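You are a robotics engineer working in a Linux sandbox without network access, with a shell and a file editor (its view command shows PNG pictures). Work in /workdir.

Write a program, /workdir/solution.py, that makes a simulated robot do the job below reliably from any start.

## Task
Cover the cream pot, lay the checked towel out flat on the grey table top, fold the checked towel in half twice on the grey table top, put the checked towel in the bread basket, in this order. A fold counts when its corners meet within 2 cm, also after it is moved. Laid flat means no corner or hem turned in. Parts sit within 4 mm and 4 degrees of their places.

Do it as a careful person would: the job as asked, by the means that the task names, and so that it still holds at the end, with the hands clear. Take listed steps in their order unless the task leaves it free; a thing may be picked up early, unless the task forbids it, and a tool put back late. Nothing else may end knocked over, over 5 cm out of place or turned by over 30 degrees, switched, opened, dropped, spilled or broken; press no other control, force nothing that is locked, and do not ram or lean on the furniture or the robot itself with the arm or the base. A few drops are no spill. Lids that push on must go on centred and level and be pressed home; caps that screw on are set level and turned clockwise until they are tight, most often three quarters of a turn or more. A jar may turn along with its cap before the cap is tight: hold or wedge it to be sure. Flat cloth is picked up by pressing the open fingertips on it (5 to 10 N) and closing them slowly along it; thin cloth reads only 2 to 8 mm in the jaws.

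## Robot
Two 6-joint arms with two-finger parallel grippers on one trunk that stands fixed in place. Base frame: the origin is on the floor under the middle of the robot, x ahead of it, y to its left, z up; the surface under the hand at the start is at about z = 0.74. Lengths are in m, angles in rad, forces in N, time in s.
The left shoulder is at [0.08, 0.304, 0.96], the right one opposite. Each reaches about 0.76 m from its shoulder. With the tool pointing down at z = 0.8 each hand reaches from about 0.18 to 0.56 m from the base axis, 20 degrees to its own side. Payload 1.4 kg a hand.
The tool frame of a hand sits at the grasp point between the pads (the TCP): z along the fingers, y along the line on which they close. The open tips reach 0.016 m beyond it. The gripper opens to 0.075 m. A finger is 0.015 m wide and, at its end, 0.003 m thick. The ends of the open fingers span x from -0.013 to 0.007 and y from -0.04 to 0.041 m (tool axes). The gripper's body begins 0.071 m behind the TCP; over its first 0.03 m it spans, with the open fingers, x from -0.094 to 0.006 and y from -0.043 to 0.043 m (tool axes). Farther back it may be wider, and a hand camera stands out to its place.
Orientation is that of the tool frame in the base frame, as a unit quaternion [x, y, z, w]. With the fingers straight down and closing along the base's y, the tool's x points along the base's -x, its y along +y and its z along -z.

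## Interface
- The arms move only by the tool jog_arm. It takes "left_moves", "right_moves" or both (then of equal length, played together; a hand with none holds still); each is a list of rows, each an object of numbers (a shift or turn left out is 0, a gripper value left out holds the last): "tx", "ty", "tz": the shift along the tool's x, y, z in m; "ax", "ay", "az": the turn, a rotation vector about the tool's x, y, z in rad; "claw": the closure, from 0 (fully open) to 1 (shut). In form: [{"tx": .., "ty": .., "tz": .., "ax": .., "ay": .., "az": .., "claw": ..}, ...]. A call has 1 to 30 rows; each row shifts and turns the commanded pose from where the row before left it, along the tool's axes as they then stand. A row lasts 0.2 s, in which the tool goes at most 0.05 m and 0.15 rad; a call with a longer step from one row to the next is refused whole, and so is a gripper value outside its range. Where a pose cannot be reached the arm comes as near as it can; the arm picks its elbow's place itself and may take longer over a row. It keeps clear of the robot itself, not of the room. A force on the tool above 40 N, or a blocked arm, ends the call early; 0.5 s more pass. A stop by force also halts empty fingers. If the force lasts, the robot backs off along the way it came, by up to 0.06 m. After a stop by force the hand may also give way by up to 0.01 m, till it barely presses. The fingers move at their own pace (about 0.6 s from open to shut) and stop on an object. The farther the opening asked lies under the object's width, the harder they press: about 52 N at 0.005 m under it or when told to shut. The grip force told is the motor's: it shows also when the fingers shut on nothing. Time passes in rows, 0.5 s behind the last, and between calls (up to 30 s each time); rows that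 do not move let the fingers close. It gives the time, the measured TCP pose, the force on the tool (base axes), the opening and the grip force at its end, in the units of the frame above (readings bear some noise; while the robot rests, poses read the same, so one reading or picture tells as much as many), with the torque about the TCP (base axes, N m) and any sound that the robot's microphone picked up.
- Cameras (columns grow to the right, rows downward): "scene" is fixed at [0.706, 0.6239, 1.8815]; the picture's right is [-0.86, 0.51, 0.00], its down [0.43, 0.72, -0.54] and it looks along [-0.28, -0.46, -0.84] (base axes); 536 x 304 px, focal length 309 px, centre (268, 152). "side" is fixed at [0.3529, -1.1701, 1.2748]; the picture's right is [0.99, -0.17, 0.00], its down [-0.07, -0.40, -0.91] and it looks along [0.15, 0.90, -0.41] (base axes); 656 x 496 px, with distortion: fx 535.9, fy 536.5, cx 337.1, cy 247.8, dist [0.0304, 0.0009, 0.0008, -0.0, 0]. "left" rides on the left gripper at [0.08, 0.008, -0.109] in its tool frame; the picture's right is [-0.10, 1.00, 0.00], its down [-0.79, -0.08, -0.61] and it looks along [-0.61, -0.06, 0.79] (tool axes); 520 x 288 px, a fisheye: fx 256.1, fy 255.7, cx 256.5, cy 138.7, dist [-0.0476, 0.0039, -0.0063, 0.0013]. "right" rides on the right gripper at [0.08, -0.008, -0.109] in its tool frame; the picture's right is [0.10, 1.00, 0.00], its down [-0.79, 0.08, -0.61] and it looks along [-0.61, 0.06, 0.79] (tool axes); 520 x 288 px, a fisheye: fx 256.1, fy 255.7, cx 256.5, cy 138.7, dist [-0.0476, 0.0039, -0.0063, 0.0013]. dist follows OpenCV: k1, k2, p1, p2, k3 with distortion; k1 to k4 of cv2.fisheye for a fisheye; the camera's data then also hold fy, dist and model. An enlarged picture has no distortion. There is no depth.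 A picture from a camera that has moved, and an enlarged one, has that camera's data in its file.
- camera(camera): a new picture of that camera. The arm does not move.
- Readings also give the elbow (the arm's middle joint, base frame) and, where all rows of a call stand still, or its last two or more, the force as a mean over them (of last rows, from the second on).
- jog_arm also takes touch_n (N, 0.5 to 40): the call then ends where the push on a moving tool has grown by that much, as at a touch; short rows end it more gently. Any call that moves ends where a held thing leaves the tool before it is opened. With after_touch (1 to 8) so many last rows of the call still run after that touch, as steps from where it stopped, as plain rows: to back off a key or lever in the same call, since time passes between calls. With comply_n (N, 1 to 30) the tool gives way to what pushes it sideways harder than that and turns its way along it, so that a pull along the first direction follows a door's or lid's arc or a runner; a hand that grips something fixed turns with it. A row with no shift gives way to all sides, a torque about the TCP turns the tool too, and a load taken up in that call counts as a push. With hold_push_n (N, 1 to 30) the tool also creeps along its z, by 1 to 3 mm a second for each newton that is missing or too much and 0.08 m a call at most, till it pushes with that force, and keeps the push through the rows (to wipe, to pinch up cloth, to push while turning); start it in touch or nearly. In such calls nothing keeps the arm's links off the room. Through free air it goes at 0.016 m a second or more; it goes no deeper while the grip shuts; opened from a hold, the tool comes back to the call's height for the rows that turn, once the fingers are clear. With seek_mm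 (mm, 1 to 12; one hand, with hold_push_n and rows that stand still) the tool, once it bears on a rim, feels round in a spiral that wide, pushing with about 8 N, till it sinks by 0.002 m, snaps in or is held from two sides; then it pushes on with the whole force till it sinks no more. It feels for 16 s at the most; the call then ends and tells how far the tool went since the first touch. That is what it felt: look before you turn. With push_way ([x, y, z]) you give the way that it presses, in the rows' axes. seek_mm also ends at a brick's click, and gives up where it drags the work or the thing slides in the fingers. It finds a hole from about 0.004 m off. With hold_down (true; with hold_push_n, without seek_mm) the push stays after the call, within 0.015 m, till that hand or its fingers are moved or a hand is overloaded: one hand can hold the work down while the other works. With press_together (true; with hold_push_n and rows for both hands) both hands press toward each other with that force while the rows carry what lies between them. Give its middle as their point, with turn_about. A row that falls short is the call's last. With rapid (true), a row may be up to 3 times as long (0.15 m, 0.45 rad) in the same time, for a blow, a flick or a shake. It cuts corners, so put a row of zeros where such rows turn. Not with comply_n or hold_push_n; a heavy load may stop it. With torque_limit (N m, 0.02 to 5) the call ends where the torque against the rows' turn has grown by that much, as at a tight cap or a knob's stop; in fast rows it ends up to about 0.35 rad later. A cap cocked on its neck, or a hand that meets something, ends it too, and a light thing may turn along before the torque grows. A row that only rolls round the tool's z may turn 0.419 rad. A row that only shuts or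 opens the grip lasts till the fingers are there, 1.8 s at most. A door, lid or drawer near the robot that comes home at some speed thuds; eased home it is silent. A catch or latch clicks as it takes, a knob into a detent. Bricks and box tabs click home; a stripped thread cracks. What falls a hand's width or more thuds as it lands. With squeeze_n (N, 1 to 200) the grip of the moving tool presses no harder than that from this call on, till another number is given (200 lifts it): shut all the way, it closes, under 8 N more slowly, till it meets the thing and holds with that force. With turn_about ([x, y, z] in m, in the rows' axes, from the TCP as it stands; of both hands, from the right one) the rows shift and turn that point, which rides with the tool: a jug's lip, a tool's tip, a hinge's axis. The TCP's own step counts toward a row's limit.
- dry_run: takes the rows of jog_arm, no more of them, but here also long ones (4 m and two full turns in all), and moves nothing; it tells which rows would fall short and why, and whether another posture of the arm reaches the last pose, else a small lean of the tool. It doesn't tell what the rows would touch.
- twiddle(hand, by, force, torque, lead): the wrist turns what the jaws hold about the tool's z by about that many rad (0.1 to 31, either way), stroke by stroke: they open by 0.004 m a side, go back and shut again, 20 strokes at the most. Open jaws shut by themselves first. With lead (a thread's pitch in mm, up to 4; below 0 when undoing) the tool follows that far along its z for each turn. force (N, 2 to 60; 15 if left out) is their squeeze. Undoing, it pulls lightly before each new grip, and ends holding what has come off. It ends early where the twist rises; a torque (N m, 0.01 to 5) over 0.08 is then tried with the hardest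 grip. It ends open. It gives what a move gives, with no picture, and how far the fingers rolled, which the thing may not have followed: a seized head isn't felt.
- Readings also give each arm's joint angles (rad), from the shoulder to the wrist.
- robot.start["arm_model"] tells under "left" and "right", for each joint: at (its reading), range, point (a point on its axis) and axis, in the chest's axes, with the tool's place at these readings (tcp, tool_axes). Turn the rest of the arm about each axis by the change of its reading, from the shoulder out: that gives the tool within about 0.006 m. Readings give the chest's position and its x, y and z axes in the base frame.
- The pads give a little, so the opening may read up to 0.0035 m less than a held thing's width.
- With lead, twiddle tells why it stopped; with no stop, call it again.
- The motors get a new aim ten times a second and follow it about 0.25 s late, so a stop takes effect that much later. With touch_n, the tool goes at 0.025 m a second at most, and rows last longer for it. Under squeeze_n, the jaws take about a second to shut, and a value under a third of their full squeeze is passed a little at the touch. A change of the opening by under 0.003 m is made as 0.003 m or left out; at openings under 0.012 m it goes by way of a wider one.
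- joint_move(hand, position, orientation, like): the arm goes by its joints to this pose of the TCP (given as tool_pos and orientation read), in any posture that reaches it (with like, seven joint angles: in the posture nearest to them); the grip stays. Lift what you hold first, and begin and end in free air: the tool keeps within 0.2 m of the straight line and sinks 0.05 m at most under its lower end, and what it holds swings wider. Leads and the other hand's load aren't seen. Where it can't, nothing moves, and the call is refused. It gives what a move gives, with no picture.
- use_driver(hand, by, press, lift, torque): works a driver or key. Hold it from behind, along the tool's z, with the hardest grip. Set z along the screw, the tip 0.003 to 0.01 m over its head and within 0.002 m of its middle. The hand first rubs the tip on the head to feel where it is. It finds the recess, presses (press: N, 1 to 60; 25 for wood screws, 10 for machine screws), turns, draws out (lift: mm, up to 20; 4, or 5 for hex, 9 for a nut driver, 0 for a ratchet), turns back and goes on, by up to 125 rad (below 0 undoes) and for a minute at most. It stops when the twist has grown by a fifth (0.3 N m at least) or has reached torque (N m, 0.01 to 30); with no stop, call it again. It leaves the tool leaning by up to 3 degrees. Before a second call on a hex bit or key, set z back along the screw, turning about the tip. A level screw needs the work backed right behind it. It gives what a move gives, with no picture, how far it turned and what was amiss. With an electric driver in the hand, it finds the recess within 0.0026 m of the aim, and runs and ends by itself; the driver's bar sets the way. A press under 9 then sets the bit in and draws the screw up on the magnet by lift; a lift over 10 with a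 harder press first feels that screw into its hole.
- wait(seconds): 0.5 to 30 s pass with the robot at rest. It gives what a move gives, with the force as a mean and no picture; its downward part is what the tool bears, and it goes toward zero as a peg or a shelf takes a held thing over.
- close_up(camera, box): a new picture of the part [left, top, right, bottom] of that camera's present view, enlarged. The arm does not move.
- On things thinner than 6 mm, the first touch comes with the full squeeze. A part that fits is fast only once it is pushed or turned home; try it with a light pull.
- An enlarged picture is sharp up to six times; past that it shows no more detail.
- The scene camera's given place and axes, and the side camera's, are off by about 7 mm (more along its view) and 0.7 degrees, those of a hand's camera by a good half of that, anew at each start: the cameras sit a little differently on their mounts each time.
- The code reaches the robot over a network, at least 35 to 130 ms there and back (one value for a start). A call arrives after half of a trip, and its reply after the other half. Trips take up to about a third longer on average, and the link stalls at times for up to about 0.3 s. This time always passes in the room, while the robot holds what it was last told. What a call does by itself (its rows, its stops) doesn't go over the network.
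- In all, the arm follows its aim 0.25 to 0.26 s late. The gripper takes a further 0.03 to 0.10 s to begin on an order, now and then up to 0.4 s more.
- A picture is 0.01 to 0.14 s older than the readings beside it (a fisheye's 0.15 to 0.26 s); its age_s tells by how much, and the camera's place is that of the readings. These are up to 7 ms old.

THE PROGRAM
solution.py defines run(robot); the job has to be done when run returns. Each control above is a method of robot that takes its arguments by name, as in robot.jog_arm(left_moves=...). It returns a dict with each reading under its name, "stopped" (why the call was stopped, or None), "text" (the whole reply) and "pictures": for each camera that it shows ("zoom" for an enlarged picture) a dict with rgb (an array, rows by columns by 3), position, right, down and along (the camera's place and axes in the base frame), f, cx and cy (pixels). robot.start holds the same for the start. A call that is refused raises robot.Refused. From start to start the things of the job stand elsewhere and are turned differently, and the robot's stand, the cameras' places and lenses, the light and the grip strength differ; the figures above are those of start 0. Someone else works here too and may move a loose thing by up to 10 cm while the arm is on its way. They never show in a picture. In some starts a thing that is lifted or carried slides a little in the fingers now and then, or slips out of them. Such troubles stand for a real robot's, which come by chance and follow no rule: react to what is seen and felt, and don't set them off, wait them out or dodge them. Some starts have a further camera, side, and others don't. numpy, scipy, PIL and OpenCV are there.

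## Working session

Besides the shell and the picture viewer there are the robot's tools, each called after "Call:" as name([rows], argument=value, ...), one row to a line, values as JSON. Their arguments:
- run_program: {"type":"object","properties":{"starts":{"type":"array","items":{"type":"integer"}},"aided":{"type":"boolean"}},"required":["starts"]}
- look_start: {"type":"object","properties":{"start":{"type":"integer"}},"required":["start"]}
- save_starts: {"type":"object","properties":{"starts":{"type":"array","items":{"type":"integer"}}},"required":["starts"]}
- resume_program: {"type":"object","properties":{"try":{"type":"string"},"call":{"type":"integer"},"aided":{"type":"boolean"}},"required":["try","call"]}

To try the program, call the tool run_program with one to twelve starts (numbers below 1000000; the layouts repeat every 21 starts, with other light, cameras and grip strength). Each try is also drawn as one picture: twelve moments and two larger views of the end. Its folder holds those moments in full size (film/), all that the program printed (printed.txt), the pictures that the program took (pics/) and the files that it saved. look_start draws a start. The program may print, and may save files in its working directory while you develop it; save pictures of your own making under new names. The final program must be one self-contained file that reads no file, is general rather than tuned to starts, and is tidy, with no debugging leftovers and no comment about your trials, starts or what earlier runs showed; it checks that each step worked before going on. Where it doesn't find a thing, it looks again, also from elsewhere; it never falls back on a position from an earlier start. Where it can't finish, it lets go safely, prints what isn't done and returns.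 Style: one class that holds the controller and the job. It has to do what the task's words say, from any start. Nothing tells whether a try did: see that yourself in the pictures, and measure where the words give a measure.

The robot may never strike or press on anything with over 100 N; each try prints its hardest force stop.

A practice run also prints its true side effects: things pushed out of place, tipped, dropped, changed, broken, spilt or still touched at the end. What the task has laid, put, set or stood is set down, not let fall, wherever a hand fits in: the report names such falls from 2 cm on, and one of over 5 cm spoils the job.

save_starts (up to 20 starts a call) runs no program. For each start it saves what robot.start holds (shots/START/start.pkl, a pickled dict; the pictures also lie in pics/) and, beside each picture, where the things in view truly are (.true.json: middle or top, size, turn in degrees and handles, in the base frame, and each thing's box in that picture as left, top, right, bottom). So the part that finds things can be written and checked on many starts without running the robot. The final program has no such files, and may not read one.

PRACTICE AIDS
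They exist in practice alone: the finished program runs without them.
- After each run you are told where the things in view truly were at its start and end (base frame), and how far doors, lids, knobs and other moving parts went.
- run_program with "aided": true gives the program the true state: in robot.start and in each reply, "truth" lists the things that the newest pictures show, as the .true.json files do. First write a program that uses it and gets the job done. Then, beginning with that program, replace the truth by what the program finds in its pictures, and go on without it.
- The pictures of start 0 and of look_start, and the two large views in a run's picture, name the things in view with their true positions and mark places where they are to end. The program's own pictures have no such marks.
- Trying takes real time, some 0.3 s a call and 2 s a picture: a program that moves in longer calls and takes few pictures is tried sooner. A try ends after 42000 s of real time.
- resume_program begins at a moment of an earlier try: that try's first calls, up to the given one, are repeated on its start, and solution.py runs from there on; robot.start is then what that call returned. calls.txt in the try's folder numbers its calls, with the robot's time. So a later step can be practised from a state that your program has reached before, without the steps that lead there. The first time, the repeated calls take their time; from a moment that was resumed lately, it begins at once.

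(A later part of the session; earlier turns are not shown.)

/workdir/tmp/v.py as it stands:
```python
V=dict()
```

```bash
cd /workdir && ls && cat tmp/g4.py && cat v.sh && cat build.sh && wc -l src/*.py
```

```text
MUJOCO_LOG.TXT
__pycache__
build.sh
dev.py
mont.py
pics
runs
shots
solution.py
src
src_010
src_013
src_015
src_016
src_023
src_024
src_028
src_033
src_034
src_038
src_old
start0
tmp
v.sh
def pairs(C): return [mm(C[a]-C[b]) for a,b in ((0,3),(1,2),(0,1),(2,3))]
def watch(J,R):
    base=J.note
    def note(*a):
        if a[0]=='folded':
            towel=a[1]; C=fresh(J,R); R.say('FOLDED',round(towel.area,3),(a[2]*1000).round(1),'GAP',pairs(C),'OUT',mm(R.th['checked towel']['corners']))
            dev_zoom(J,'scene',at_height(towel.points.mean(0),.75),.27 if towel.area>.4 else .17); return
        if a[0]=='ridge':
            for h in a[1:]: J.look(h)
            R.say('RIDGE',[round(J.opening(h),4) for h in a[1:]],[J.fingertips(h) for h in a[1:]]); R.towel(); return
        if a[0]=='shot2':
            R.say(*a); H=[J.fingertips(h) for h in HANDS if J.holds(h)]
            if H:
                P=np.mean(H,0); P[2]=(P[2]+.74)/2
                for cam in ('side','scene'):
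                    if cam in R.start['pictures']: dev_zoom(J,cam,P,.2)
            R.say('  gaps',pairs(fresh(J,R)),[J.fingertips(h) for h in HANDS if J.holds(h)]); return
        base(*a)
    J.note=note
def experiment(R):
    J,s=restore(R); watch(J,R); guard(J,R)
    t=J.overlook(J.on_table(np.array([.4,0]))[1])
    if t.area>.7: t=J.fold_lengthwise(t)
    if t.area>.4: t=J.fold_across(t)
    J.put_in_basket(t)
def guard(J,R):
    hover=J.hover
    def dry1(place,w):
        p,A=J.reading('right'); rows=[]
        for pl in (shifted(place,rise=.11),shifted(place,rise=.06),shifted(place,rise=.02),shifted(place,rise=-.015)):
            q,B=J.command('right',pl); rows.append({**dict(zip(("tx","ty","tz","ax","ay","az"),np.r_[(q-p)@A,turn_between(A,B)].round(5).tolist())),'claw':1-w/.075}); p,A=q,B
        return R._r.dry_run(right_moves=rows)['text']
    def new(places,w):
        if list(places)==['right'] and J.holds('left'):
            for k in range(4):
                t=dry1(places['right'],w); R.say('DRY',J.place['left'],t)
                if 'every row' in t: break
                d=np.array([0,0,0,-.05,0,-.08]); ASIDE[:]+=d; J.move({'left':[J.place['left']+d]})
        hover(places,w)
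        if list(places)==["right"] and J.holds("left"): J.look("right")
    J.hover=new
#!/bin/bash
cd /workdir; echo "V=$2" > tmp/v.py; ./build.sh tmp/st.py tmp/base.py tmp/pp.py tmp/v.py $1
#!/bin/bash
cd /workdir; cat src/[0-9]*.py src/devtail.py "$@" > solution.py; python3 -m py_compile solution.py; date
  214 src/00_head.py
  179 src/10_motion.py
  137 src/20_camera.py
  141 src/25_things.py
  121 src/30_sight.py
  143 src/35_lid.py
  362 src/40_towel.py
  243 src/50_fold.py
   42 src/devtail.py
 1582 total
```

```bash
cd /workdir && cat src/50_fold.py
```

```text
    # ------------------------------------------------------------------ folding the towel and putting it away

    def frame_of(self, towel):
        """The middle of the rectangle round the towel, and the steps from there to its far and its left side."""
        box = self.rectangle_of(towel)[0]
        ahead, aside = sorted((box[1:3] - box[:2]) / 2, key=lambda step: -abs(unit(step) @ way(self.table_turn)))
        return box.mean(0), ahead * np.sign(ahead @ way(self.table_turn)), aside * np.sign(aside @ across(way(self.table_turn)))

    @staticmethod
    def reach_of(towel, point, direction):
        """How far the stripes that run in a direction go on from a point."""
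        steps, aside = np.arange(0, 0.3, CELL / 2), np.linspace(-0.5, 0.5, 20, endpoint=False) * CHECK
        band = point + steps[:, None, None] * direction + aside[:, None] * across(direction)
        swing = abs(on_map(towel.blue, band) @ np.exp(2j * np.pi * aside / CHECK)) * on_map(towel.mask, band).any(1)
        return steps[swing > 0.45 * np.median(swing[swing > 0])].max()

    @staticmethod
    def course(origin, direction, heading, steps):
        """Places along a line, from rows of the distance, the height and the fingers' backward slant."""
        return [slanted(origin + distance * direction, height, heading, -slant * direction) for distance, height, slant in steps]

    def trail(self, courses, gap=0.035):
        """Lift the cloth clear of the table, trail it out along its course and let it go."""
        self.move({hand: [np.r_[self.place[hand][:2], course[0][2], self.place[hand][3:]]] for hand, course in courses.items()}, pace=0.03)
        self.note("shot2", "lifted")
        self.move({hand: course[:1] for hand, course in courses.items()}, pace=0.03, rest=4)
        self.check_hold(courses)
        self.note("shot2", "hangs")
        self.move({hand: course[1:] for hand, course in courses.items()}, pace=0.02, rest=1)
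        self.check_hold(courses)
        self.note("shot2", "down")
        self.let_go(courses, gap)

    @staticmethod
    def phase_of(blue, mask, point, direction):
        """The swing of a map's blueness with the checks along a direction, near a point, as a complex number."""
        offsets = GRID[mask] - point[:2]
        weights = np.exp(-(norm(offsets) / 0.035)**2) + 1e-12
        swing = blue[mask] - np.average(blue[mask], weights=weights)
        return np.average(swing * np.exp(-2j * np.pi * (offsets @ direction) / CHECK), weights=weights)

    def midway(self, towel, point, direction, length):
        """The middle of the cloth, so long in a direction, on a line through a point, judged by the hems that show."""
        middles = []
        for step in (direction, -direction):
            end = point + self.reach_of(towel, point, step) * step
            beyond = end + np.outer([0.008], step) + np.outer([-0.02, 0, 0.02], across(step))
            if on_map(towel.seen, beyond).all() and (abs(self.on_table(beyond)) < TABLE_HALF).all():
                middles.append(end - (length / 2 + 0.004) * step)
        return np.mean(middles or [point], 0)

    def crease_of(self, towel, along, direction, length):
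        """The cloth's middle line, which runs between two rows of checks, with a place for each hand at its ends."""
        def on_line(point):
            return point + self.miss(crease, towel.blue, towel.mask, point) * direction

        middle = self.frame_of(towel)[0]
        line = [self.midway(towel, middle + share * along, direction, length) for share in np.linspace(-0.7, 0.7, 7)]
        border = np.exp(1.33j * np.sign(sum(self.phase_of(towel.blue, towel.mask, point, direction).imag for point in line)))
        crease = SimpleNamespace(direction=direction, border=border, mask=towel.mask, places={})
        self.note("aim", [round(1000 * float(self.miss(crease, towel.blue, towel.mask, point))) for point in line])
        for hand, points in zip(HANDS, (line[4:], line[:3])):
            point, outward = on_line(np.median(points, 0)), SIDE[hand] * unit(along)
            crease.places[hand] = self.grasp_place(hand, on_line(point + (self.reach_of(towel, point, outward) - 0.016) * outward), outward, 0.15)
        if any(place is None for place in crease.places.values()):
            raise RuntimeError("the towel lies out of reach")
        return crease

    def miss(self, crease, blue, mask, point):
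        """How far a crease lies from a point, by the checks on a map."""
        return -np.angle(self.phase_of(blue, mask, point, crease.direction) / crease.border) * CHECK / (2 * np.pi)

    def pinch_crease(self, crease, hands, width):
        """Press the fingertips down on both sides of a crease, look that they are evenly placed, and pinch it up."""
        def press_miss(hand):
            view = self.look(hand)
            blue, seen = self.mapped(view, self.blueness(view), self.fingertips(hand)[2])
            return self.miss(crease, blue, seen & crease.mask, self.fingertips(hand))

        unsure = places = {hand: crease.places[hand] for hand in hands}
        self.hover(places, width)
        for tries_left in range(3, -1, -1):
            self.press(unsure, 0.0012, 3)
            misses = {hand: press_miss(hand) for hand in unsure}
            self.note("misses", {hand: round(1000 * off, 1) for hand, off in misses.items()})
            unsure = {hand: shifted(places[hand], 0.6 * off * crease.direction) for hand, off in misses.items() if abs(off) > 0.0035}
            if not unsure or not tries_left:
                break
            places.update(unsure)
            self.nudge({hand: 0.045 * UP for hand in unsure}, 0.025)
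            self.move({hand: [shifted(place, rise=0.02)] for hand, place in unsure.items()})
        self.catch_crease(places, width)

    def catch_crease(self, places, width):
        self.level(places)
        if not self.gather(places, width, 0.03):
            raise RuntimeError("the jaws do not catch the crease")
        self.note("ridge", *places)

    def fold_lengthwise(self, towel):
        """Pinch up the middle of both short hems and trail the two halves out, one on the other. Returns the strip."""
        ahead, aside = self.frame_of(towel)[1:]
        self.pinch_crease(self.crease_of(towel, aside, unit(ahead), TOWEL_SHORT), HANDS, 0.05)
        apart = norm(self.fingertips("left") - self.fingertips("right"))
        travel = min(0.23, -0.02 - self.abreast(0.29))
        centre = np.clip(self.on_table(np.array([0.4, 0.05]))[1], self.basket_edge + 0.29, 0.33)
        steps = [(share * travel, height, slant) for share, height, slant in
                 ((0, 0.172, 0), (0, 0.15, 0), (0.3, 0.13, 0.08), (0.55, 0.097, 0.2), (0.88, 0.045, 0.54), (1, 0.022, 0.6))]
        self.trail({hand: self.course(self.spot(-0.02, centre + apart / 2 * SIDE[hand]), -way(self.table_turn),
                                      self.table_turn + np.pi / 2 * np.sign(self.place[hand][3] - self.table_turn), steps) for hand in HANDS})
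        return self.checked(self.overlook(centre), TOWEL_LONG, TOWEL_SHORT / 2)

    def fold_across(self, towel):
        """Take the strip's right end by both corners and turn it over onto the left end. Returns the packet."""
        middle, ahead, aside = self.frame_of(towel)
        self.park("right")
        end = self.towel_in([self.view_down("left", middle + 0.8 * aside)])
        self.park("left")
        ahead, aside = unit(ahead), unit(aside)
        slants, courses = {"left": -0.6 * aside, "right": 0.15 * ahead + 0.65 * aside}, {}
        for hand in ("right", "left"):
            outward = SIDE[hand] * ahead
            corner = self.take_corner(hand, self.outermost(towel, towel.points, outward - aside), 0.024)
            start, heading = self.place[hand][:2].copy(), self.place[hand][3]
            goal = self.outermost(end, end.points, outward + aside).tip - norm(start - corner.tip) * unit(outward + aside) - 0.003 * aside
            self.note("goal", hand, corner.tip, start, self.outermost(end, end.points, outward + aside).tip, goal)
            turned = bearing(ahead) + 0.5 * SIDE[hand]
            courses[hand] = [slanted(start + share * (goal - start), height, heading + share * (turned - heading), slants[hand])
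                             for share, height in ((0.08, 0.09), (0.27, 0.15), (0.5, 0.17), (0.72, 0.13), (0.9, 0.06), (1, 0.03))]
            if hand == "right":
                self.move({hand: [slanted(start, 0.03, heading, 0.3 * ahead + 0.9 * aside)]}, pace=0.03)
        self.note("shot2", "held")
        self.move({hand: course[:3] for hand, course in courses.items()}, pace=0.025)
        self.note("shot2", "up")
        self.move({hand: course[3:] for hand, course in courses.items()}, pace=0.025, rest=1)
        self.check_hold(HANDS)
        self.note("shot2", "down")
        self.let_go(HANDS)
        return self.checked(self.overlook(self.on_table(middle + 0.12 * aside)[1]), TOWEL_LONG / 2, TOWEL_SHORT / 2)

    def checked(self, towel, long, short):
        """Pass a folded towel on if it is no bigger than it should be: a layer whose corner is off stands out."""
        box = self.rectangle_of(towel)[0]
        excess = np.sort(norm(box[1:3] - box[:2])) - [short, long]
        self.note("folded", towel, excess)
        if excess.max() > 0.05 or excess.min() < -0.02:
            raise RuntimeError("the corners of the fold do not meet")
        return towel

    def scoop(self, towel):
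        """Slide the right hand's lower finger under the last crease and shut the jaws on all four layers."""
        middle, ahead, aside = self.frame_of(towel)
        inward = unit(aside)
        crease = middle - inward * self.reach_of(towel, middle, -inward)
        start = place_at(crease - 0.003 * inward - 0.004 * unit(ahead), 0.018, bearing(ahead), 0, 1.1)
        self.move({"right": [self.raised("right"), shifted(start, rise=0.1), shifted(start, rise=0.02)]}, claw=0.47)
        self.settle(["right"], 0.0025, 2)
        self.nudge({"right": -0.026 * UP})
        self.nudge({"right": np.r_[0.052 * inward, 0]}, 0.005, touch_n=18)
        self.grip(["right"], 0)
        self.note("scooped", self.opening("right"))
        self.check_hold(["right"])
        self.move({"right": [place_at(crease, 0.07, start[3], 0, 0.8)]}, pace=0.025)

    def put_in_basket(self, towel):
        """Draw the packet by its crease in a bend over the basket's rim, so that its corners trail all the way."""
        self.park("left")
        self.confirm_basket()
        self.scoop(towel)
        along = way(self.basket[2])
        course = [place_at(self.basket[:2] + ahead * along + aside * across(along), height, self.basket[2] + heading, 0, cant)
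                  for ahead, aside, height, heading, cant in
                  ((0.12, 0.26, 0.12, 0.3, 0.4), (0.165, 0.12, 0.14, 0.1, 0.3), (0.165, 0, 0.15, -0.4, 0.3), (0.11, -0.06, 0.15, -1.1, 0.4),
                   (0.02, -0.04, 0.11, -1.6, 0.5), (-0.07, 0, 0.03, -1.57, 0.4))]
        for part in (course[:2], course[2:4], course[4:]):
            self.move({"right": part}, pace=0.025)
            self.note("shot2", "drawn")
        self.check_hold(["right"])
        self.let_go(["right"], 0.03)
        towel = self.checked(self.towel_in([self.view_down("right", self.basket, 0.22)]), TOWEL_LONG / 2, TOWEL_SHORT / 2)
        self.note("in basket", self.off_basket(towel.points).max())
        if self.off_basket(towel.points).max() > 0.01:
            raise RuntimeError("the towel does not lie in the basket")

    def confirm_basket(self):
        """Look at the basket anew, since it may have been moved."""
        views = [self.look("scene")]
        for swing in (-0.6, 0.6, 0):
            self.regard("right", at_height(self.basket, TABLE_Z), 0.26, swing)
            views.append(self.look("right"))
        if not self.find_basket(views):
            raise RuntimeError("the basket is not to be seen")

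    # ------------------------------------------------------------------ the whole job

    def lid_sits(self):
        hand = min(HANDS, key=lambda hand: norm(self.pot[:3] - SHOULDER[hand]))
        self.park(OTHER[hand])
        sits = self.inspect_pot(hand) and self.covered()
        self.park(hand)
        return sits

    def come_to_rest(self):
        """Lower whatever a hand still holds, let it go and take both hands clear."""
        for hand in HANDS:
            self.take_stock(hand)
            with contextlib.suppress(*SETBACKS):
                if self.holds(hand):
                    self.move({hand: [place_at(self.place[hand], 0.03, *self.place[hand][3:])]}, pace=0.02, touch_n=12)
            with contextlib.suppress(*SETBACKS):
                self.give_up_hold(hand)

    def work(self):
        """Take the steps in their order, and start over where one goes wrong."""
        self.survey()
        for _ in range(5):
            self.done = 0
            self.cover_pot()
            self.done = 1
            self.note("COVERED")
            towel = self.flatten()
            self.done = 2
            self.note("FLAT")
            try:
                towel = self.fold_across(self.fold_lengthwise(towel))
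                self.done = 3
                self.put_in_basket(towel)
                if self.lid_sits():
                    return
            except SETBACKS as setback:
                self.note("TROUBLE", setback)
                self.recover()
        raise RuntimeError("the towel does not come out neatly")

    def run(self):
        try:
            self.work()
            print("The job is done.")
        except (*SETBACKS, self.robot.Refused) as setback:
            self.come_to_rest()
            print(f"Not done: {', '.join(STEPS[self.done:])} ({setback}).")
```

```bash
cd /workdir && cat src/00_head.py src/10_motion.py src/devtail.py tmp/base.py tmp/pp.py
```

```text
"""Cover the cream pot, lay the towel out flat, fold it twice and put it in the bread basket.

A place of a hand is six numbers: x, y, z of its fingertips, the heading (the way its camera
faces, seen from above) and the lean of the fingers toward that heading and to the left of it.
"""
import contextlib
import itertools
from types import SimpleNamespace

import cv2
import numpy as np
from scipy import ndimage
from scipy.optimize import least_squares
from scipy.spatial.transform import Rotation

HANDS = ("left", "right")
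OTHER = {"left": "right", "right": "left"}
SIDE = {"left": 1.0, "right": -1.0}
UP = np.array([0.0, 0.0, 1.0])
STEPS = ("cover the pot", "lay the towel flat", "fold it twice", "put it in the basket")
SETBACKS = (RuntimeError, ValueError, IndexError)

# The robot.
SHOULDER = {"left": np.array([0.06, 0.3, 0.96]), "right": np.array([0.06, -0.3, 0.96])}
SHOULDER_OUT, UPPER_ARM, FOREARM, FOREARM_BEND, WRIST = 0.02, 0.264, 0.2522, 0.2402, 0.074
WRIST_TO_TCP = np.array([0.044, 0.0, 0.1663])
JOINT_LOW = np.array([-2.4, -1.4, 0.78, -1.42, -1.4, -1.95])
JOINT_HIGH = np.array([2.4, 1.95, 2.95, 1.42, 1.4, 1.95])
POINTING_DOWN = np.diag([-1.0, 1.0, -1.0])
FULL_OPENING = 0.075
FINGERTIP = np.array([0.003, 0.0, 0.016])
BULGES = np.array([[0.085, 0.0, -0.16], [0.085, 0.0, -0.11], [0.0, 0.06, -0.055], [0.0, -0.06, -0.055], [-0.044, 0.0, -0.24],
                   [-0.094, 0.03, -0.071], [-0.094, -0.03, -0.071]])
UNDERSIDE = np.array([[x, y, z] for x, z in ((-0.094, -0.071), (-0.06, -0.065), (-0.03, -0.025), (0.0, -0.071), (0.1, -0.11))
                      for y in (-0.04, 0.0, 0.04)])
TRUNK_FRONT, TRUNK_TOP = 0.19, 0.93
WIDE_BOX = [90, 0, 430, 200]
FINGER_PEAKS = np.array([[0.0055, -0.0397, 0.016], [0.0055, 0.0397, 0.016]])

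# The things.
TABLE_Z = 0.74
TOWEL_LONG, TOWEL_SHORT, CHECK = 0.47, 0.33, 0.0394
INSET = 0.021
HEAP_HANG, CORNER_HANG, HEM_HANG, DIAGONAL_HANG = 0.41, 0.555, 0.3, 0.22
LEAST_SPAN, HEM_SPAN, DIAGONAL_SPAN = 0.37, 0.445, 0.55
BASKET_HALF, BASKET_TOP = np.array([0.1525, 0.1175]), 0.785
TABLE_HALF, BOARD_HALF = np.array([0.345, 0.595]), np.array([0.047, 0.095])
SIGNS = np.array([[1, 1], [1, -1], [-1, -1], [-1, 1]])

# The pot and its lid: rings of (radius, height) from where the two meet. A pose is x, y, z and two tilts.
POT = ((0.0365, -0.05), (0.037, -0.002), (0.036, 0.0))
LID = ((0.029, -0.007), (0.037, 0.0005), (0.0368, 0.0025), (0.011, 0.027), (0.0085, 0.03))
LID_ON_POT = POT[:1] + LID[1:]
LID_IN_HAND = ((0.011, 0.03), (0.0305, -0.007), *LID[1:3])
POT_RIM, KNOB = 0.803, 0.023

# The map of the table: a grid of points in the base frame.
CELL = 0.002
GRID = np.stack(np.meshgrid(np.arange(0, 1, CELL), np.arange(-1, 1, CELL), indexing="ij"), -1)


def turn(vector):
    """Rotation matrix of a rotation vector."""
    return cv2.Rodrigues(np.asarray(vector, float))[0]


def turn_between(first, second):
    """Rotation vector, in the axes of the first orientation, that leads to the second."""
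    return Rotation.from_matrix(first.T @ second).as_rotvec()


def norm(vectors):
    return np.linalg.norm(vectors, axis=-1)


def unit(vectors):
    return vectors / (norm(vectors)[..., None] + 1e-12)


def bearing(vector):
    return np.arctan2(vector[1], vector[0])


def way(angle):
    return np.array([np.cos(angle), np.sin(angle)])


def wrap(angle):
    return (angle + np.pi) % (2 * np.pi) - np.pi


def at_height(points, z):
    points = np.asarray(points, float)[..., :2]
    return np.concatenate([points, np.full(points.shape[:-1] + (1,), z)], -1)


def across(vector):
    return np.array([-vector[1], vector[0]])


def place_at(point, height, heading, lean=0.0, cant=0.0):
    """The place at some height over a point of the table."""
    return np.r_[point[:2], TABLE_Z + height, heading, lean, cant]


def slanted(point, height, heading, slant):
    """The place at which the fingers slant by so much along the base's x and y."""
    return place_at(point, height, heading, *(slant @ np.c_[way(heading), across(way(heading))]))


def shifted(place, step=(0, 0), rise=0.0):
    return place + np.r_[step, rise, 0, 0, 0]


def axes_at(place):
    return turn(place[3] * UP) @ turn([place[5], -place[4], 0]) @ POINTING_DOWN


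def outside(pose, half, points):
    """How far points lie outside a rectangle with this middle and turn, seen from above."""
    return (abs((points[..., :2] - pose[:2]) @ np.c_[way(pose[2]), across(way(pose[2]))]) - half).max(-1)


def round_body(shape, pose):
    """Points on the rings of a round thing."""
    ring = way(np.linspace(0, 2 * np.pi, 48, endpoint=False)).T
    return pose[:3] + np.array([at_height(radius * ring, z) for radius, z in shape]) @ turn([*pose[3:], 0]).T


def silhouette(view, points):
    """The pixels of a view that a convex thing with these points covers."""
    pixels = project(view, points).reshape(-1, 2).clip(-3000, 3000).astype(np.int32)
    return cv2.fillConvexPoly(np.zeros(view["rgb"].shape[:2], np.uint8), cv2.convexHull(pixels), 1) > 0


def disc(radius):
    """A round window on the map."""
    return cv2.getStructuringElement(cv2.MORPH_ELLIPSE, (2 * round(radius / CELL) + 1,) * 2)


def on_map(values, points):
    return ndimage.map_coordinates(values, np.moveaxis((points - GRID[0, 0]) / CELL, -1, 0), order=0)


def tool_pose(hand, joints):
    """Forward kinematics: position and axes of the tool."""
    swing, shoulder, elbow, pitch, sideways, roll = joints
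    slopes = np.array([shoulder, shoulder + elbow - FOREARM_BEND, shoulder + elbow + pitch])
    links = np.array([UPPER_ARM, FOREARM, WRIST])
    plane = turn(swing * UP)
    axes = plane @ turn([0, slopes[2], 0]) @ turn([-sideways, 0, 0]) @ turn(roll * UP)
    wrist = plane @ [SHOULDER_OUT + links @ np.sin(slopes), 0, links @ np.cos(slopes)]
    return SHOULDER[hand] + wrist + axes @ WRIST_TO_TCP, axes


def joint_angles(hand, position, axes):
    """Inverse kinematics; beyond its reach the arm comes out straight."""
    wrist = position - axes @ WRIST_TO_TCP - SHOULDER[hand]
    swing = bearing(wrist)
    local = turn(-swing * UP) @ axes
    slope = np.arctan2(local[0, 2], local[2, 2]) % (2 * np.pi)
    unrolled = np.array([np.cos(slope), 0, -np.sin(slope)]) @ local
    out = np.hypot(*wrist[:2]) - SHOULDER_OUT - WRIST * np.sin(slope)
    high = wrist[2] - WRIST * np.cos(slope)
    bend = np.arccos(np.clip((out**2 + high**2 - UPPER_ARM**2 - FOREARM**2) / (2 * UPPER_ARM * FOREARM), -1, 1))
    shoulder = np.arctan2(out, high) - np.arctan2(FOREARM * np.sin(bend), UPPER_ARM + FOREARM * np.cos(bend))
    elbow = bend + FOREARM_BEND
    return np.array([swing, shoulder, elbow, slope - shoulder - elbow,
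                     np.arcsin(np.clip(local[1, 2], -1, 1)), -bearing(unrolled)])


def project(view, points):
    """Pixels at which points of the room appear in a view; points behind it land far outside."""
    x, y, z = np.moveaxis((np.asarray(points, float) - view["position"]) @ view["axes"], -1, 0)
    if view.get("model") == "fisheye":
        radius = np.hypot(x, y) + 1e-9
        angle = np.minimum(np.arctan2(radius, z), 1.4)
        scale = angle * np.polyval([*view["dist"][::-1], 1], angle**2) / radius
    else:
        scale = 1 / np.maximum(z, 1e-3)
    return np.stack([view["cx"] + view["f"] * x * scale, view["cy"] + view.get("fy", view["f"]) * y * scale], -1) - 0.5


def sight_lines(view, pixels):
    """Unit directions, in the camera's axes, in which pixels look."""
    flat = (np.asarray(pixels, float) + 0.5 - [view["cx"], view["cy"]]) / [view["f"], view.get("fy", view["f"])]
    radius = norm(flat)[..., None]
    angle = np.arctan(radius)
    if view.get("model") == "fisheye":
        for _ in range(8):
            angle = radius / np.polyval([*view["dist"][::-1], 1], angle**2)
    return np.concatenate([unit(flat) * np.sin(angle), np.cos(angle)], -1)


class TowelJob:
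    """The controller of both arms and the job that it does with them."""

    def __init__(self, robot):
        self.robot = robot
        self.state, self.done = robot.start, 0
        self.joint_error = {hand: np.zeros(6) for hand in HANDS}
        self.base_error = {hand: np.zeros(3) for hand in HANDS}
        self.aimed = {hand: self.reading(hand) for hand in HANDS}
        self.place = {hand: np.r_[position + axes @ FINGERTIP, bearing(-axes[:, 0]), 0, 0]
                      for hand, (position, axes) in self.aimed.items()}
        self.table_middle, self.table_turn, self.centre, self.lane = None, 0.0, 0.0, 0.0
        self.pot = self.lid = self.basket = self.basket_edge = self.board = self.board_edge = None
        self.told_mount, self.mount, self.backward = {}, {}, {}
        for hand, (position, axes) in self.aimed.items():
            picture = robot.start["pictures"][hand]
            self.told_mount[hand] = self.mount[hand] = (
                (picture["position"] - position) @ axes,
                axes.T @ np.c_[picture["right"], picture["down"], picture["along"]])

    def reading(self, hand):
        return (np.array(self.state[hand + "_tool_pos"]),
                Rotation.from_quat(self.state[hand + "_orientation"]).as_matrix())

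    def opening(self, hand):
        return self.state[hand + "_grip_width"]

    def corrected(self, hand, position, axes, sign=1):
        """The true pose for a reading of the tool or, with sign -1, the reading for a true pose."""
        shift = self.base_error[hand]
        joints = joint_angles(hand, position - shift * (sign < 0), axes)
        moved, axes = tool_pose(hand, joints + sign * self.joint_error[hand])
        return position + moved - tool_pose(hand, joints)[0] + sign * shift, axes

    def pose(self, hand):
        return self.corrected(hand, *self.reading(hand))

    def fingertips(self, hand):
        position, axes = self.pose(hand)
        return position + axes @ FINGERTIP

    def in_reach(self, hand, point, axes):
        """Whether the fingertips can be at a point with the joints in range and the hand clear of things."""
        position = point - axes @ FINGERTIP - self.base_error[hand]
        joints = joint_angles(hand, position, axes) - self.joint_error[hand]
        bulges = position + BULGES @ axes.T
        underside = np.maximum(point, [-9, -9, TABLE_Z]) + (UNDERSIDE - FINGERTIP) @ axes.T
        return bool((joints > JOINT_LOW).all() and (joints < JOINT_HIGH).all()
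                    and (bulges[:, 0] + np.maximum(bulges[:, 2] - TRUNK_TOP, 0) > TRUNK_FRONT).all()
                    and (underside[:, 2] > self.skyline(underside)).all())

    def skyline(self, points):
        """How high the covered pot and the basket's rim stand at some points, with a margin."""
        heights = np.zeros(len(points))
        if self.pot is not None and self.covered():
            heights = np.interp(norm(points[:, :2] - self.pot[:2]), [0.025, 0.05, 0.07], [0.845, 0.822, 0.7])
        if self.basket is not None:
            heights = np.maximum(heights, (abs(self.off_basket(points)) < 0.02) * (BASKET_TOP + 0.005))
        return heights

    def off_basket(self, points):
        return outside(self.basket, BASKET_HALF, points)

    def orientation(self, hand, place, slack=2.0):
        """The tool's axes at a place, tilted by up to slack outward or toward the trunk as the reach needs."""
        axes = axes_at(place)
        outward = np.r_[way(bearing(place[:2] - SHOULDER[hand][:2]) - np.pi / 2), 0]
        for extra in np.arange(0, slack + 0.01, 0.025):
            for tilted in (turn(outward * extra) @ axes, turn([0, min(extra, 0.8), 0]) @ axes):
                if self.in_reach(hand, place[:3], tilted):
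                    return tilted
        return None

    def tilt_needed(self, hand, place):
        axes = self.orientation(hand, place)
        return np.inf if axes is None else np.arccos(np.clip(-axes[2, 2], -1, 1))

    def command(self, hand, place):
        """The reading of the tool that puts the hand at a place or, too near the trunk, a little ahead of it."""
        for ahead in np.arange(6) * 0.01:
            axes = self.orientation(hand, shifted(place, (ahead, 0)))
            if axes is not None:
                return self.corrected(hand, place[:3] + [ahead, 0, 0] - axes @ FINGERTIP, axes, -1)
        raise RuntimeError(f"the {hand} hand cannot reach {place[:3].round(2)}")

    def move(self, routes, pace=0.048, claw=None, rest=0, **options):
        """Take one or both hands, in step, along lists of places."""
        routes = {hand: np.vstack([self.place[hand], route]) for hand, route in routes.items()}
        legs = np.diff(list(routes.values()), axis=1)
        counts = np.maximum(norm(legs[..., :3]) / pace, norm(legs[..., 3:]) / max(0.135, 2.8 * pace)).max(0).astype(int) + 1
        marks = np.concatenate([leg + np.arange(1, count + 1) / count for leg, count in enumerate(counts)])
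        paths = {}
        for hand, route in routes.items():
            places = np.array([np.interp(marks, range(len(route)), column) for column in route.T]).T
            paths[hand] = [self.command(hand, place) for place in places]
            paths[hand] += paths[hand][-1:] * rest
        for hand, route in routes.items():
            self.place[hand] = route[-1].copy()
        self.follow(paths, claw, **options)

    def follow(self, paths, claw=None, **options):
        """Send poses, in terms of the readings, as rows; claw is one closure or one for each pose."""
        count = len(next(iter(paths.values())))
        claws = [None] * count if claw is None else np.broadcast_to(claw, count)
        rows, stride = {hand: [] for hand in paths}, 3 if options.get("rapid") else 1
        for index in range(count):
            steps = {hand: (path[index][0] - self.aimed[hand][0], turn_between(self.aimed[hand][1], path[index][1]))
                     for hand, path in paths.items()}
            parts = int(max(max(norm(shift) / 0.0498, norm(spin) / 0.148) for shift, spin in steps.values()) / stride) + 1
            for hand, (shift, spin) in steps.items():
                for part in range(parts):
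                    step = np.r_[shift @ self.aimed[hand][1] @ turn(spin * part / parts), spin] / parts
                    row = dict(zip(("tx", "ty", "tz", "ax", "ay", "az"), step.round(6).tolist()))
                    rows[hand].append(row if claws[index] is None else {**row, "claw": float(claws[index])})
                self.aimed[hand] = paths[hand][index]
        for first in range(0, len(rows[hand]), 30):
            self.state = self.robot.jog_arm(**{hand + "_moves": rows[hand][first:first + 30] for hand in rows}, **options)
            if self.state["stopped"] or "out of reach" in self.state["text"]:
                for hand in paths:
                    self.take_stock(hand)
                raise RuntimeError(f"a move fell short ({self.state['stopped'] or 'out of reach'})")
        for hand in paths:
            if self.place[hand][2] > TABLE_Z:
                self.track(hand)

    def take_stock(self, hand):
        """Start anew from where a hand has come to rest."""
        axes = self.pose(hand)[1]
        outward = bearing(self.fingertips(hand)[:2] - SHOULDER[hand][:2])
        heading = outward + wrap(bearing(axes[:, 1]) - np.pi / 2 - outward)
        self.aimed[hand] = self.reading(hand)
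        self.place[hand] = np.r_[self.fingertips(hand), heading, np.arctan2(axes[:2, 2] @ way(heading), -axes[2, 2]), 0]

    def track(self, hand):
        """Draw the believed command toward the reading: sag and pressing set the two apart unseen."""
        position, axes = self.reading(hand)
        shift, spin = self.aimed[hand][0] - position, turn_between(axes, self.aimed[hand][1])
        self.aimed[hand] = (position + np.clip(0.8 * shift, -0.005, 0.005), axes @ turn(np.clip(0.8 * spin, -0.02, 0.02)))

    def settle(self, hands, within=0.002, tries=3):
        """Make up for the joints' friction till the hands are at their places."""
        for _ in range(tries):
            paths = {}
            for hand in hands:
                wanted, (position, axes) = self.command(hand, self.place[hand]), self.reading(hand)
                if norm(wanted[0] - position) > within:
                    paths[hand] = [(self.aimed[hand][0] + wanted[0] - position,
                                    wanted[1] @ axes.T @ self.aimed[hand][1])] * 2
            if not paths:
                return
            self.follow(paths)

    def nudge(self, steps, pace=0.012, **options):
        """Shift hands by a step each in short rows, keeping what settling has made up."""
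        shares = np.linspace(0, 1, int(max(map(norm, steps.values())) / pace) + 2)[1:]
        paths = {}
        for hand, step in steps.items():
            position, axes = self.aimed[hand]
            self.place[hand][:3] += step
            paths[hand] = [(position + share * step, axes) for share in shares]
        self.follow(paths, **options)

    def lift(self, hands, height, **options):
        self.move({hand: [shifted(self.place[hand], rise=height)] for hand in hands}, **options)

    def grip(self, hands, width):
        """Set the jaws, also where the arm falls short of its pose."""
        with contextlib.suppress(RuntimeError):
            self.follow({hand: [self.aimed[hand]] for hand in hands}, 1 - width / FULL_OPENING)

    def spot(self, ahead, aside):
        """A point on the table, measured from its middle away from the robot and to the left."""
        return self.table_middle + ahead * way(self.table_turn) + aside * across(way(self.table_turn))

    def on_table(self, points):
        """The reverse of spot."""
        return (points[..., :2] - self.table_middle) @ np.c_[way(self.table_turn), across(way(self.table_turn))]

    def abreast(self, x):
        """How far ahead of the table's middle a point lies that is x ahead of the robot."""
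        return self.on_table(np.array([x, 0.0]))[0]

    def station(self, hand, ahead, aside, height, heading=None, lean=0.0):
        """A place over the table. The hand faces away from its shoulder or, as far as the wrist rolls, a given way."""
        point = self.spot(ahead, aside)
        outward = bearing(point - SHOULDER[hand][:2])
        roll = 0 if heading is None else np.clip(self.table_turn + heading - outward, -1.65, 1.65)
        return place_at(point, height, outward + roll, lean)

    def park(self, hand):
        """Take an empty hand up and out of the other's way."""
        aside = place_at([0.3, 0.42 * SIDE[hand]], 0.28, 0.3 * SIDE[hand], 0.2)
        if norm(self.place[hand] - aside) > 0.001:
            self.move({hand: [self.raised(hand), aside]}, claw=0)

    def raised(self, hand):
        """The place over a hand at which it is clear of everything on the table."""
        return shifted(self.place[hand], rise=max(TABLE_Z + 0.13 - self.place[hand][2], 0))


# ======== development harness
import pickle, sys, time, traceback
np.set_printoptions(precision=3, suppress=True, linewidth=200)
class Logged:
    def __init__(s, robot):
        s._r = robot; s.start = robot.start; s.Refused = robot.Refused; s.log = [('start', {}, robot.start)]; s.th = {}; s.t0 = time.time(); s.t = 0
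        s.note(robot.start)
    def note(s, r):
        for t in r.get('truth', []): s.th[t['name']] = t
        s.t = r.get('time_s', s.t)
    def __getattr__(s, n):
        def f(**k):
            try: r = getattr(s._r, n)(**k)
            except s.Refused as e:
                s.say('REFUSED', n, list(k), str(e)[:200])
                if 'push_way' not in k: raise RuntimeError('refused')
                k.pop('push_way')
                try: r = getattr(s._r, n)(**k)
                except s.Refused: k.pop('hold_push_n'); r = getattr(s._r, n)(**k)
            s.log.append((n, k, r)); s.note(r)
            odd = [q + ': ' + str(v)[:150] for q, v in r.items() if 'reach' in q or q == 'stopped' and v or 'sound' in q or 'heard' in q]
            if odd: s.say('!!', *odd)
            return r
        return f
    def say(s, *a): print('[%d %.0fs %.0fr]' % (len(s.log) - 1, s.t, time.time() - s.t0), *a, flush=True)
    def towel(s, tag=''):
        t = s.th.get('checked towel')
        if t: s.say(tag, 'towel', np.array(t['own_corners']).tolist(), t['lies_open'], t['top_z']); return np.array(t['own_corners'])
def dev_zoom(J, cam, P, rad):
    if cam not in J.robot.start.get('pictures', {}): v = J.look(cam)
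    else: v = J.view_of(cam, J.robot.start['pictures'][cam])
    H, W = v['rgb'].shape[:2]; u = project(v, P); d = rad * v['f'] / norm(np.array(P) - v['position']); u = np.clip(u, 5, [W - 5, H - 5])
    return J.look(cam, [int(max(0, u[0] - d)), int(max(0, u[1] - d)), int(min(W, u[0] + d)), int(min(H, u[1] + d))])
def packed(log):
    pack = lambda p: {**p, 'rgb': cv2.imencode('.jpg', p['rgb'][..., ::-1], [cv2.IMWRITE_JPEG_QUALITY, 96, cv2.IMWRITE_JPEG_SAMPLING_FACTOR, cv2.IMWRITE_JPEG_SAMPLING_FACTOR_444])[1].tobytes()}
    return [(n, k, {**r, 'pictures': {c: pack(p) for c, p in r.get('pictures', {}).items()}}) for n, k, r in log]
def run(robot):
    out = sys.stdout; sys.stdout = open('out.txt', 'w'); R = Logged(robot)
    try: experiment(R)
    except Exception: traceback.print_exc(file=sys.stdout); print(traceback.format_exc()[-80:], file=out)
    finally: R.say('end'); sys.stdout.close(); sys.stdout = out; pickle.dump(packed(R.log), open('log.pkl', 'wb'))
LAYOUTS={0: [0.564, 0.436, 0.345, -0.363], 1: [0.595, 0.196, 0.45, -0.518], 2: [0.734, 0.29, 0.483, -0.496], 3: [0.275, 0.726, 0.716, 0.027], 4: [0.647, 0.035, 0.401, -0.687], 5: [0.607, 0.198, 0.441, -0.519], 6: [0.656, 0.304, 0.441, -0.395], 7: [0.681, 0.192, 0.45, -0.525], 8: [0.641, 0.042, 0.395, -0.688], 9: [0.695, 0.303, 0.41, -0.423], 10: [0.6, 0.283, 0.445, -0.453], 11: [0.622, 0.21, 0.439, -0.56], 12: [0.605, 0.341, 0.373, -0.436], 13: [0.579, 0.261, 0.391, -0.447], 14: [0.693, 0.396, 0.41, -0.324], 15: [0.497, 0.336, 0.304, -0.402], 16: [0.645, 0.432, 0.44, -0.322], 17: [0.695, 0.179, 0.441, -0.586], 18: [0.593, 0.278, 0.345, -0.514], 19: [0.643, 0.276, 0.379, -0.512], 20: [0.655, 0.297, 0.413, -0.448]}
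def layout(R):
    k=np.array(R.th['sour cream lid']['centre'][:2]+R.th['basket']['top'][:2]); return min(LAYOUTS,key=lambda s:norm(k-LAYOUTS[s]))
def setup(R):
    J=TowelJob(R)
    def note(*a):
        R.say(*a); th=R.th
        if a[0]=='table' and 'grey table top' in th: T=th['grey table top']; R.say('  ERR',(a[1]-np.r_[T['top'][:2],np.radians(T['yaw']+90)])*[1000,1000,57.3])
        if a[0]=='basket' and 'basket' in th: T=th['basket']; R.say('  ERR',(a[1]-np.r_[T['top'][:2],np.radians(T['yaw']+90)])*[1000,1000,57.3])
        if a[0] in('inspected','lid held') and 'sour cream lid' in th: R.say('  TRUE',th['sour cream pot']['centre'],th['sour cream lid']['centre'],th['sour cream lid']['tilt'])
        if a[0] in('hanging','laid','TROUBLE','shot','shot2'):
            P=at_height(J.spot(-0.17,J.centre),0.8)
            if a[0]=='shot2':
                H=[J.fingertips(h) for h in HANDS if J.holds(h)]; P=np.mean(H,0) if H else np.mean(fresh(J,R),0); P[2]=(P[2]+.74)/2
            dev_zoom(J,'side' if a[0] in('shot2','hanging') and 'side' in R.start['pictures'] and not(a[0]=='shot2' and P[1]<-.3 and P[1]*R.start['pictures']['side']['position'][1]>0) else 'scene',P,0.4 if a[0]!='shot2' else 0.25); R.towel()
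        if a[0]=='setting':
            for h in a[1:]: R.say(h,J.fingertips(h))
    J.note=note
    return J
def gaps(R,tag,pairs):
    C=R.towel(); R.say('GAP',tag,[((C[a]-C[b])*1000).round().tolist() for a,b in pairs])
def fresh(J,R):
    if not any(t['name']=='checked towel' for t in R.log[-1][2].get('truth',[])): J.look('scene')
    return np.array(R.th['checked towel']['own_corners'])
KEYS='joint_error base_error mount table_middle table_turn pot lid basket basket_edge board board_edge centre lane'.split()
def keep(J): pickle.dump({k:getattr(J,k) for k in KEYS},open('job.pkl','wb'))
def restore(R):
    now=R.wait(seconds=0.5); R.camera(camera='scene'); t0=R.start['time_s']
    s=min(STATES,key=lambda s:min(abs(t-t0)+1000*norm(np.array(p)-now['left_tool_pos']) for t,p in STATES[s][2])); st,d,_=STATES[s]
    R.start={**st,'pictures':{c:{**p,'rgb':np.zeros(p['rgb'],np.uint8)} for c,p in st['pictures'].items()}}
    J=setup(R); J.__dict__.update(d); J.state=now
    if J.board is None: J.board=np.r_[J.spot(J.board_edge+.047,.355),J.table_turn]; J.lane=max(-.17,J.abreast(.35))
    keep(J); pickle.dump(R.start,open('start.pkl','wb'))
    for h in HANDS: J.take_stock(h)
    R.say('restored',s); return J,s
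def true(J,R):
    t=next((t for t in R.log[-1][2].get('truth',[]) if t['name']=='checked towel'),None)
    if t is None: J.look('scene'); t=R.th['checked towel']
    return np.array(t['own_corners'])
def mm(x): return (np.array(x)*1000).round().astype(int).tolist()
def cant_of(J,h,d):
    y=J.pose(h)[1][:,1]; return round(float(np.degrees(y[2]*np.sign(y[:2]@d))),1)
def hold(J,hands,claws,force,**k):
    down=np.mean([-UP@J.aimed[h][1] for h in hands],0)
    J.follow({h:[J.aimed[h]]*len(claws) for h in hands},claws,hold_push_n=force,push_way=unit(down).tolist(),**k)
def shut(J,places,w,force,steps=1,end=0.):
    c=1-w/FULL_OPENING; hold(J,places,[c]*(2 if force<9 else 5)+list(np.linspace(c,1-end/FULL_OPENING,steps+1)[1:]),force)
def undo(J,places,w,force=7):
    J.move({h:[shifted(p,rise=-.008)] for h,p in places.items()},pace=.012)
    J.follow({h:[J.aimed[h]] for h in places},1-min(w+.004,.075)/FULL_OPENING)
    J.move({h:[shifted(p,rise=.03)] for h,p in places.items()},pace=.02)
def lever(J,h):
    """where the load bears, along the tool's y, from the fingertips' middle"""
    ax=J.pose(h)[1]; F=np.array(J.state[h+'_force'])@ax; T=np.array(J.state[h+'_ft_torque'])@ax
    return (T[0]+FINGERTIP[2]*F[1])/min(F[2],-3)
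def roll(J,h,a):
    p,ax=J.aimed[h]; new=ax@turn([a,0,0]); return (p+(ax-new)@FINGERTIP,new)
def level(J,R,hands,w,force,n=4,gain=.018):
    c=1-w/FULL_OPENING; hold(J,hands,[c]*3,force)
    for _ in range(n):
        im={h:np.clip(lever(J,h)/(w/2+.002),-1,1) for h in hands}; R.say('  level',{h[0]:(round(im[h],2),J.state[h+'_force'][2],round(float(np.degrees(J.pose(h)[1][2,1])),1)) for h in hands})
        if max(map(abs,im.values()))<.3: break
        down=np.mean([-UP@J.aimed[h][1] for h in hands],0)
        J.follow({h:[roll(J,h,-gain*im[h]*(abs(im[h])>.15))]*2 for h in hands},hold_push_n=force,push_way=unit(down).tolist())
```

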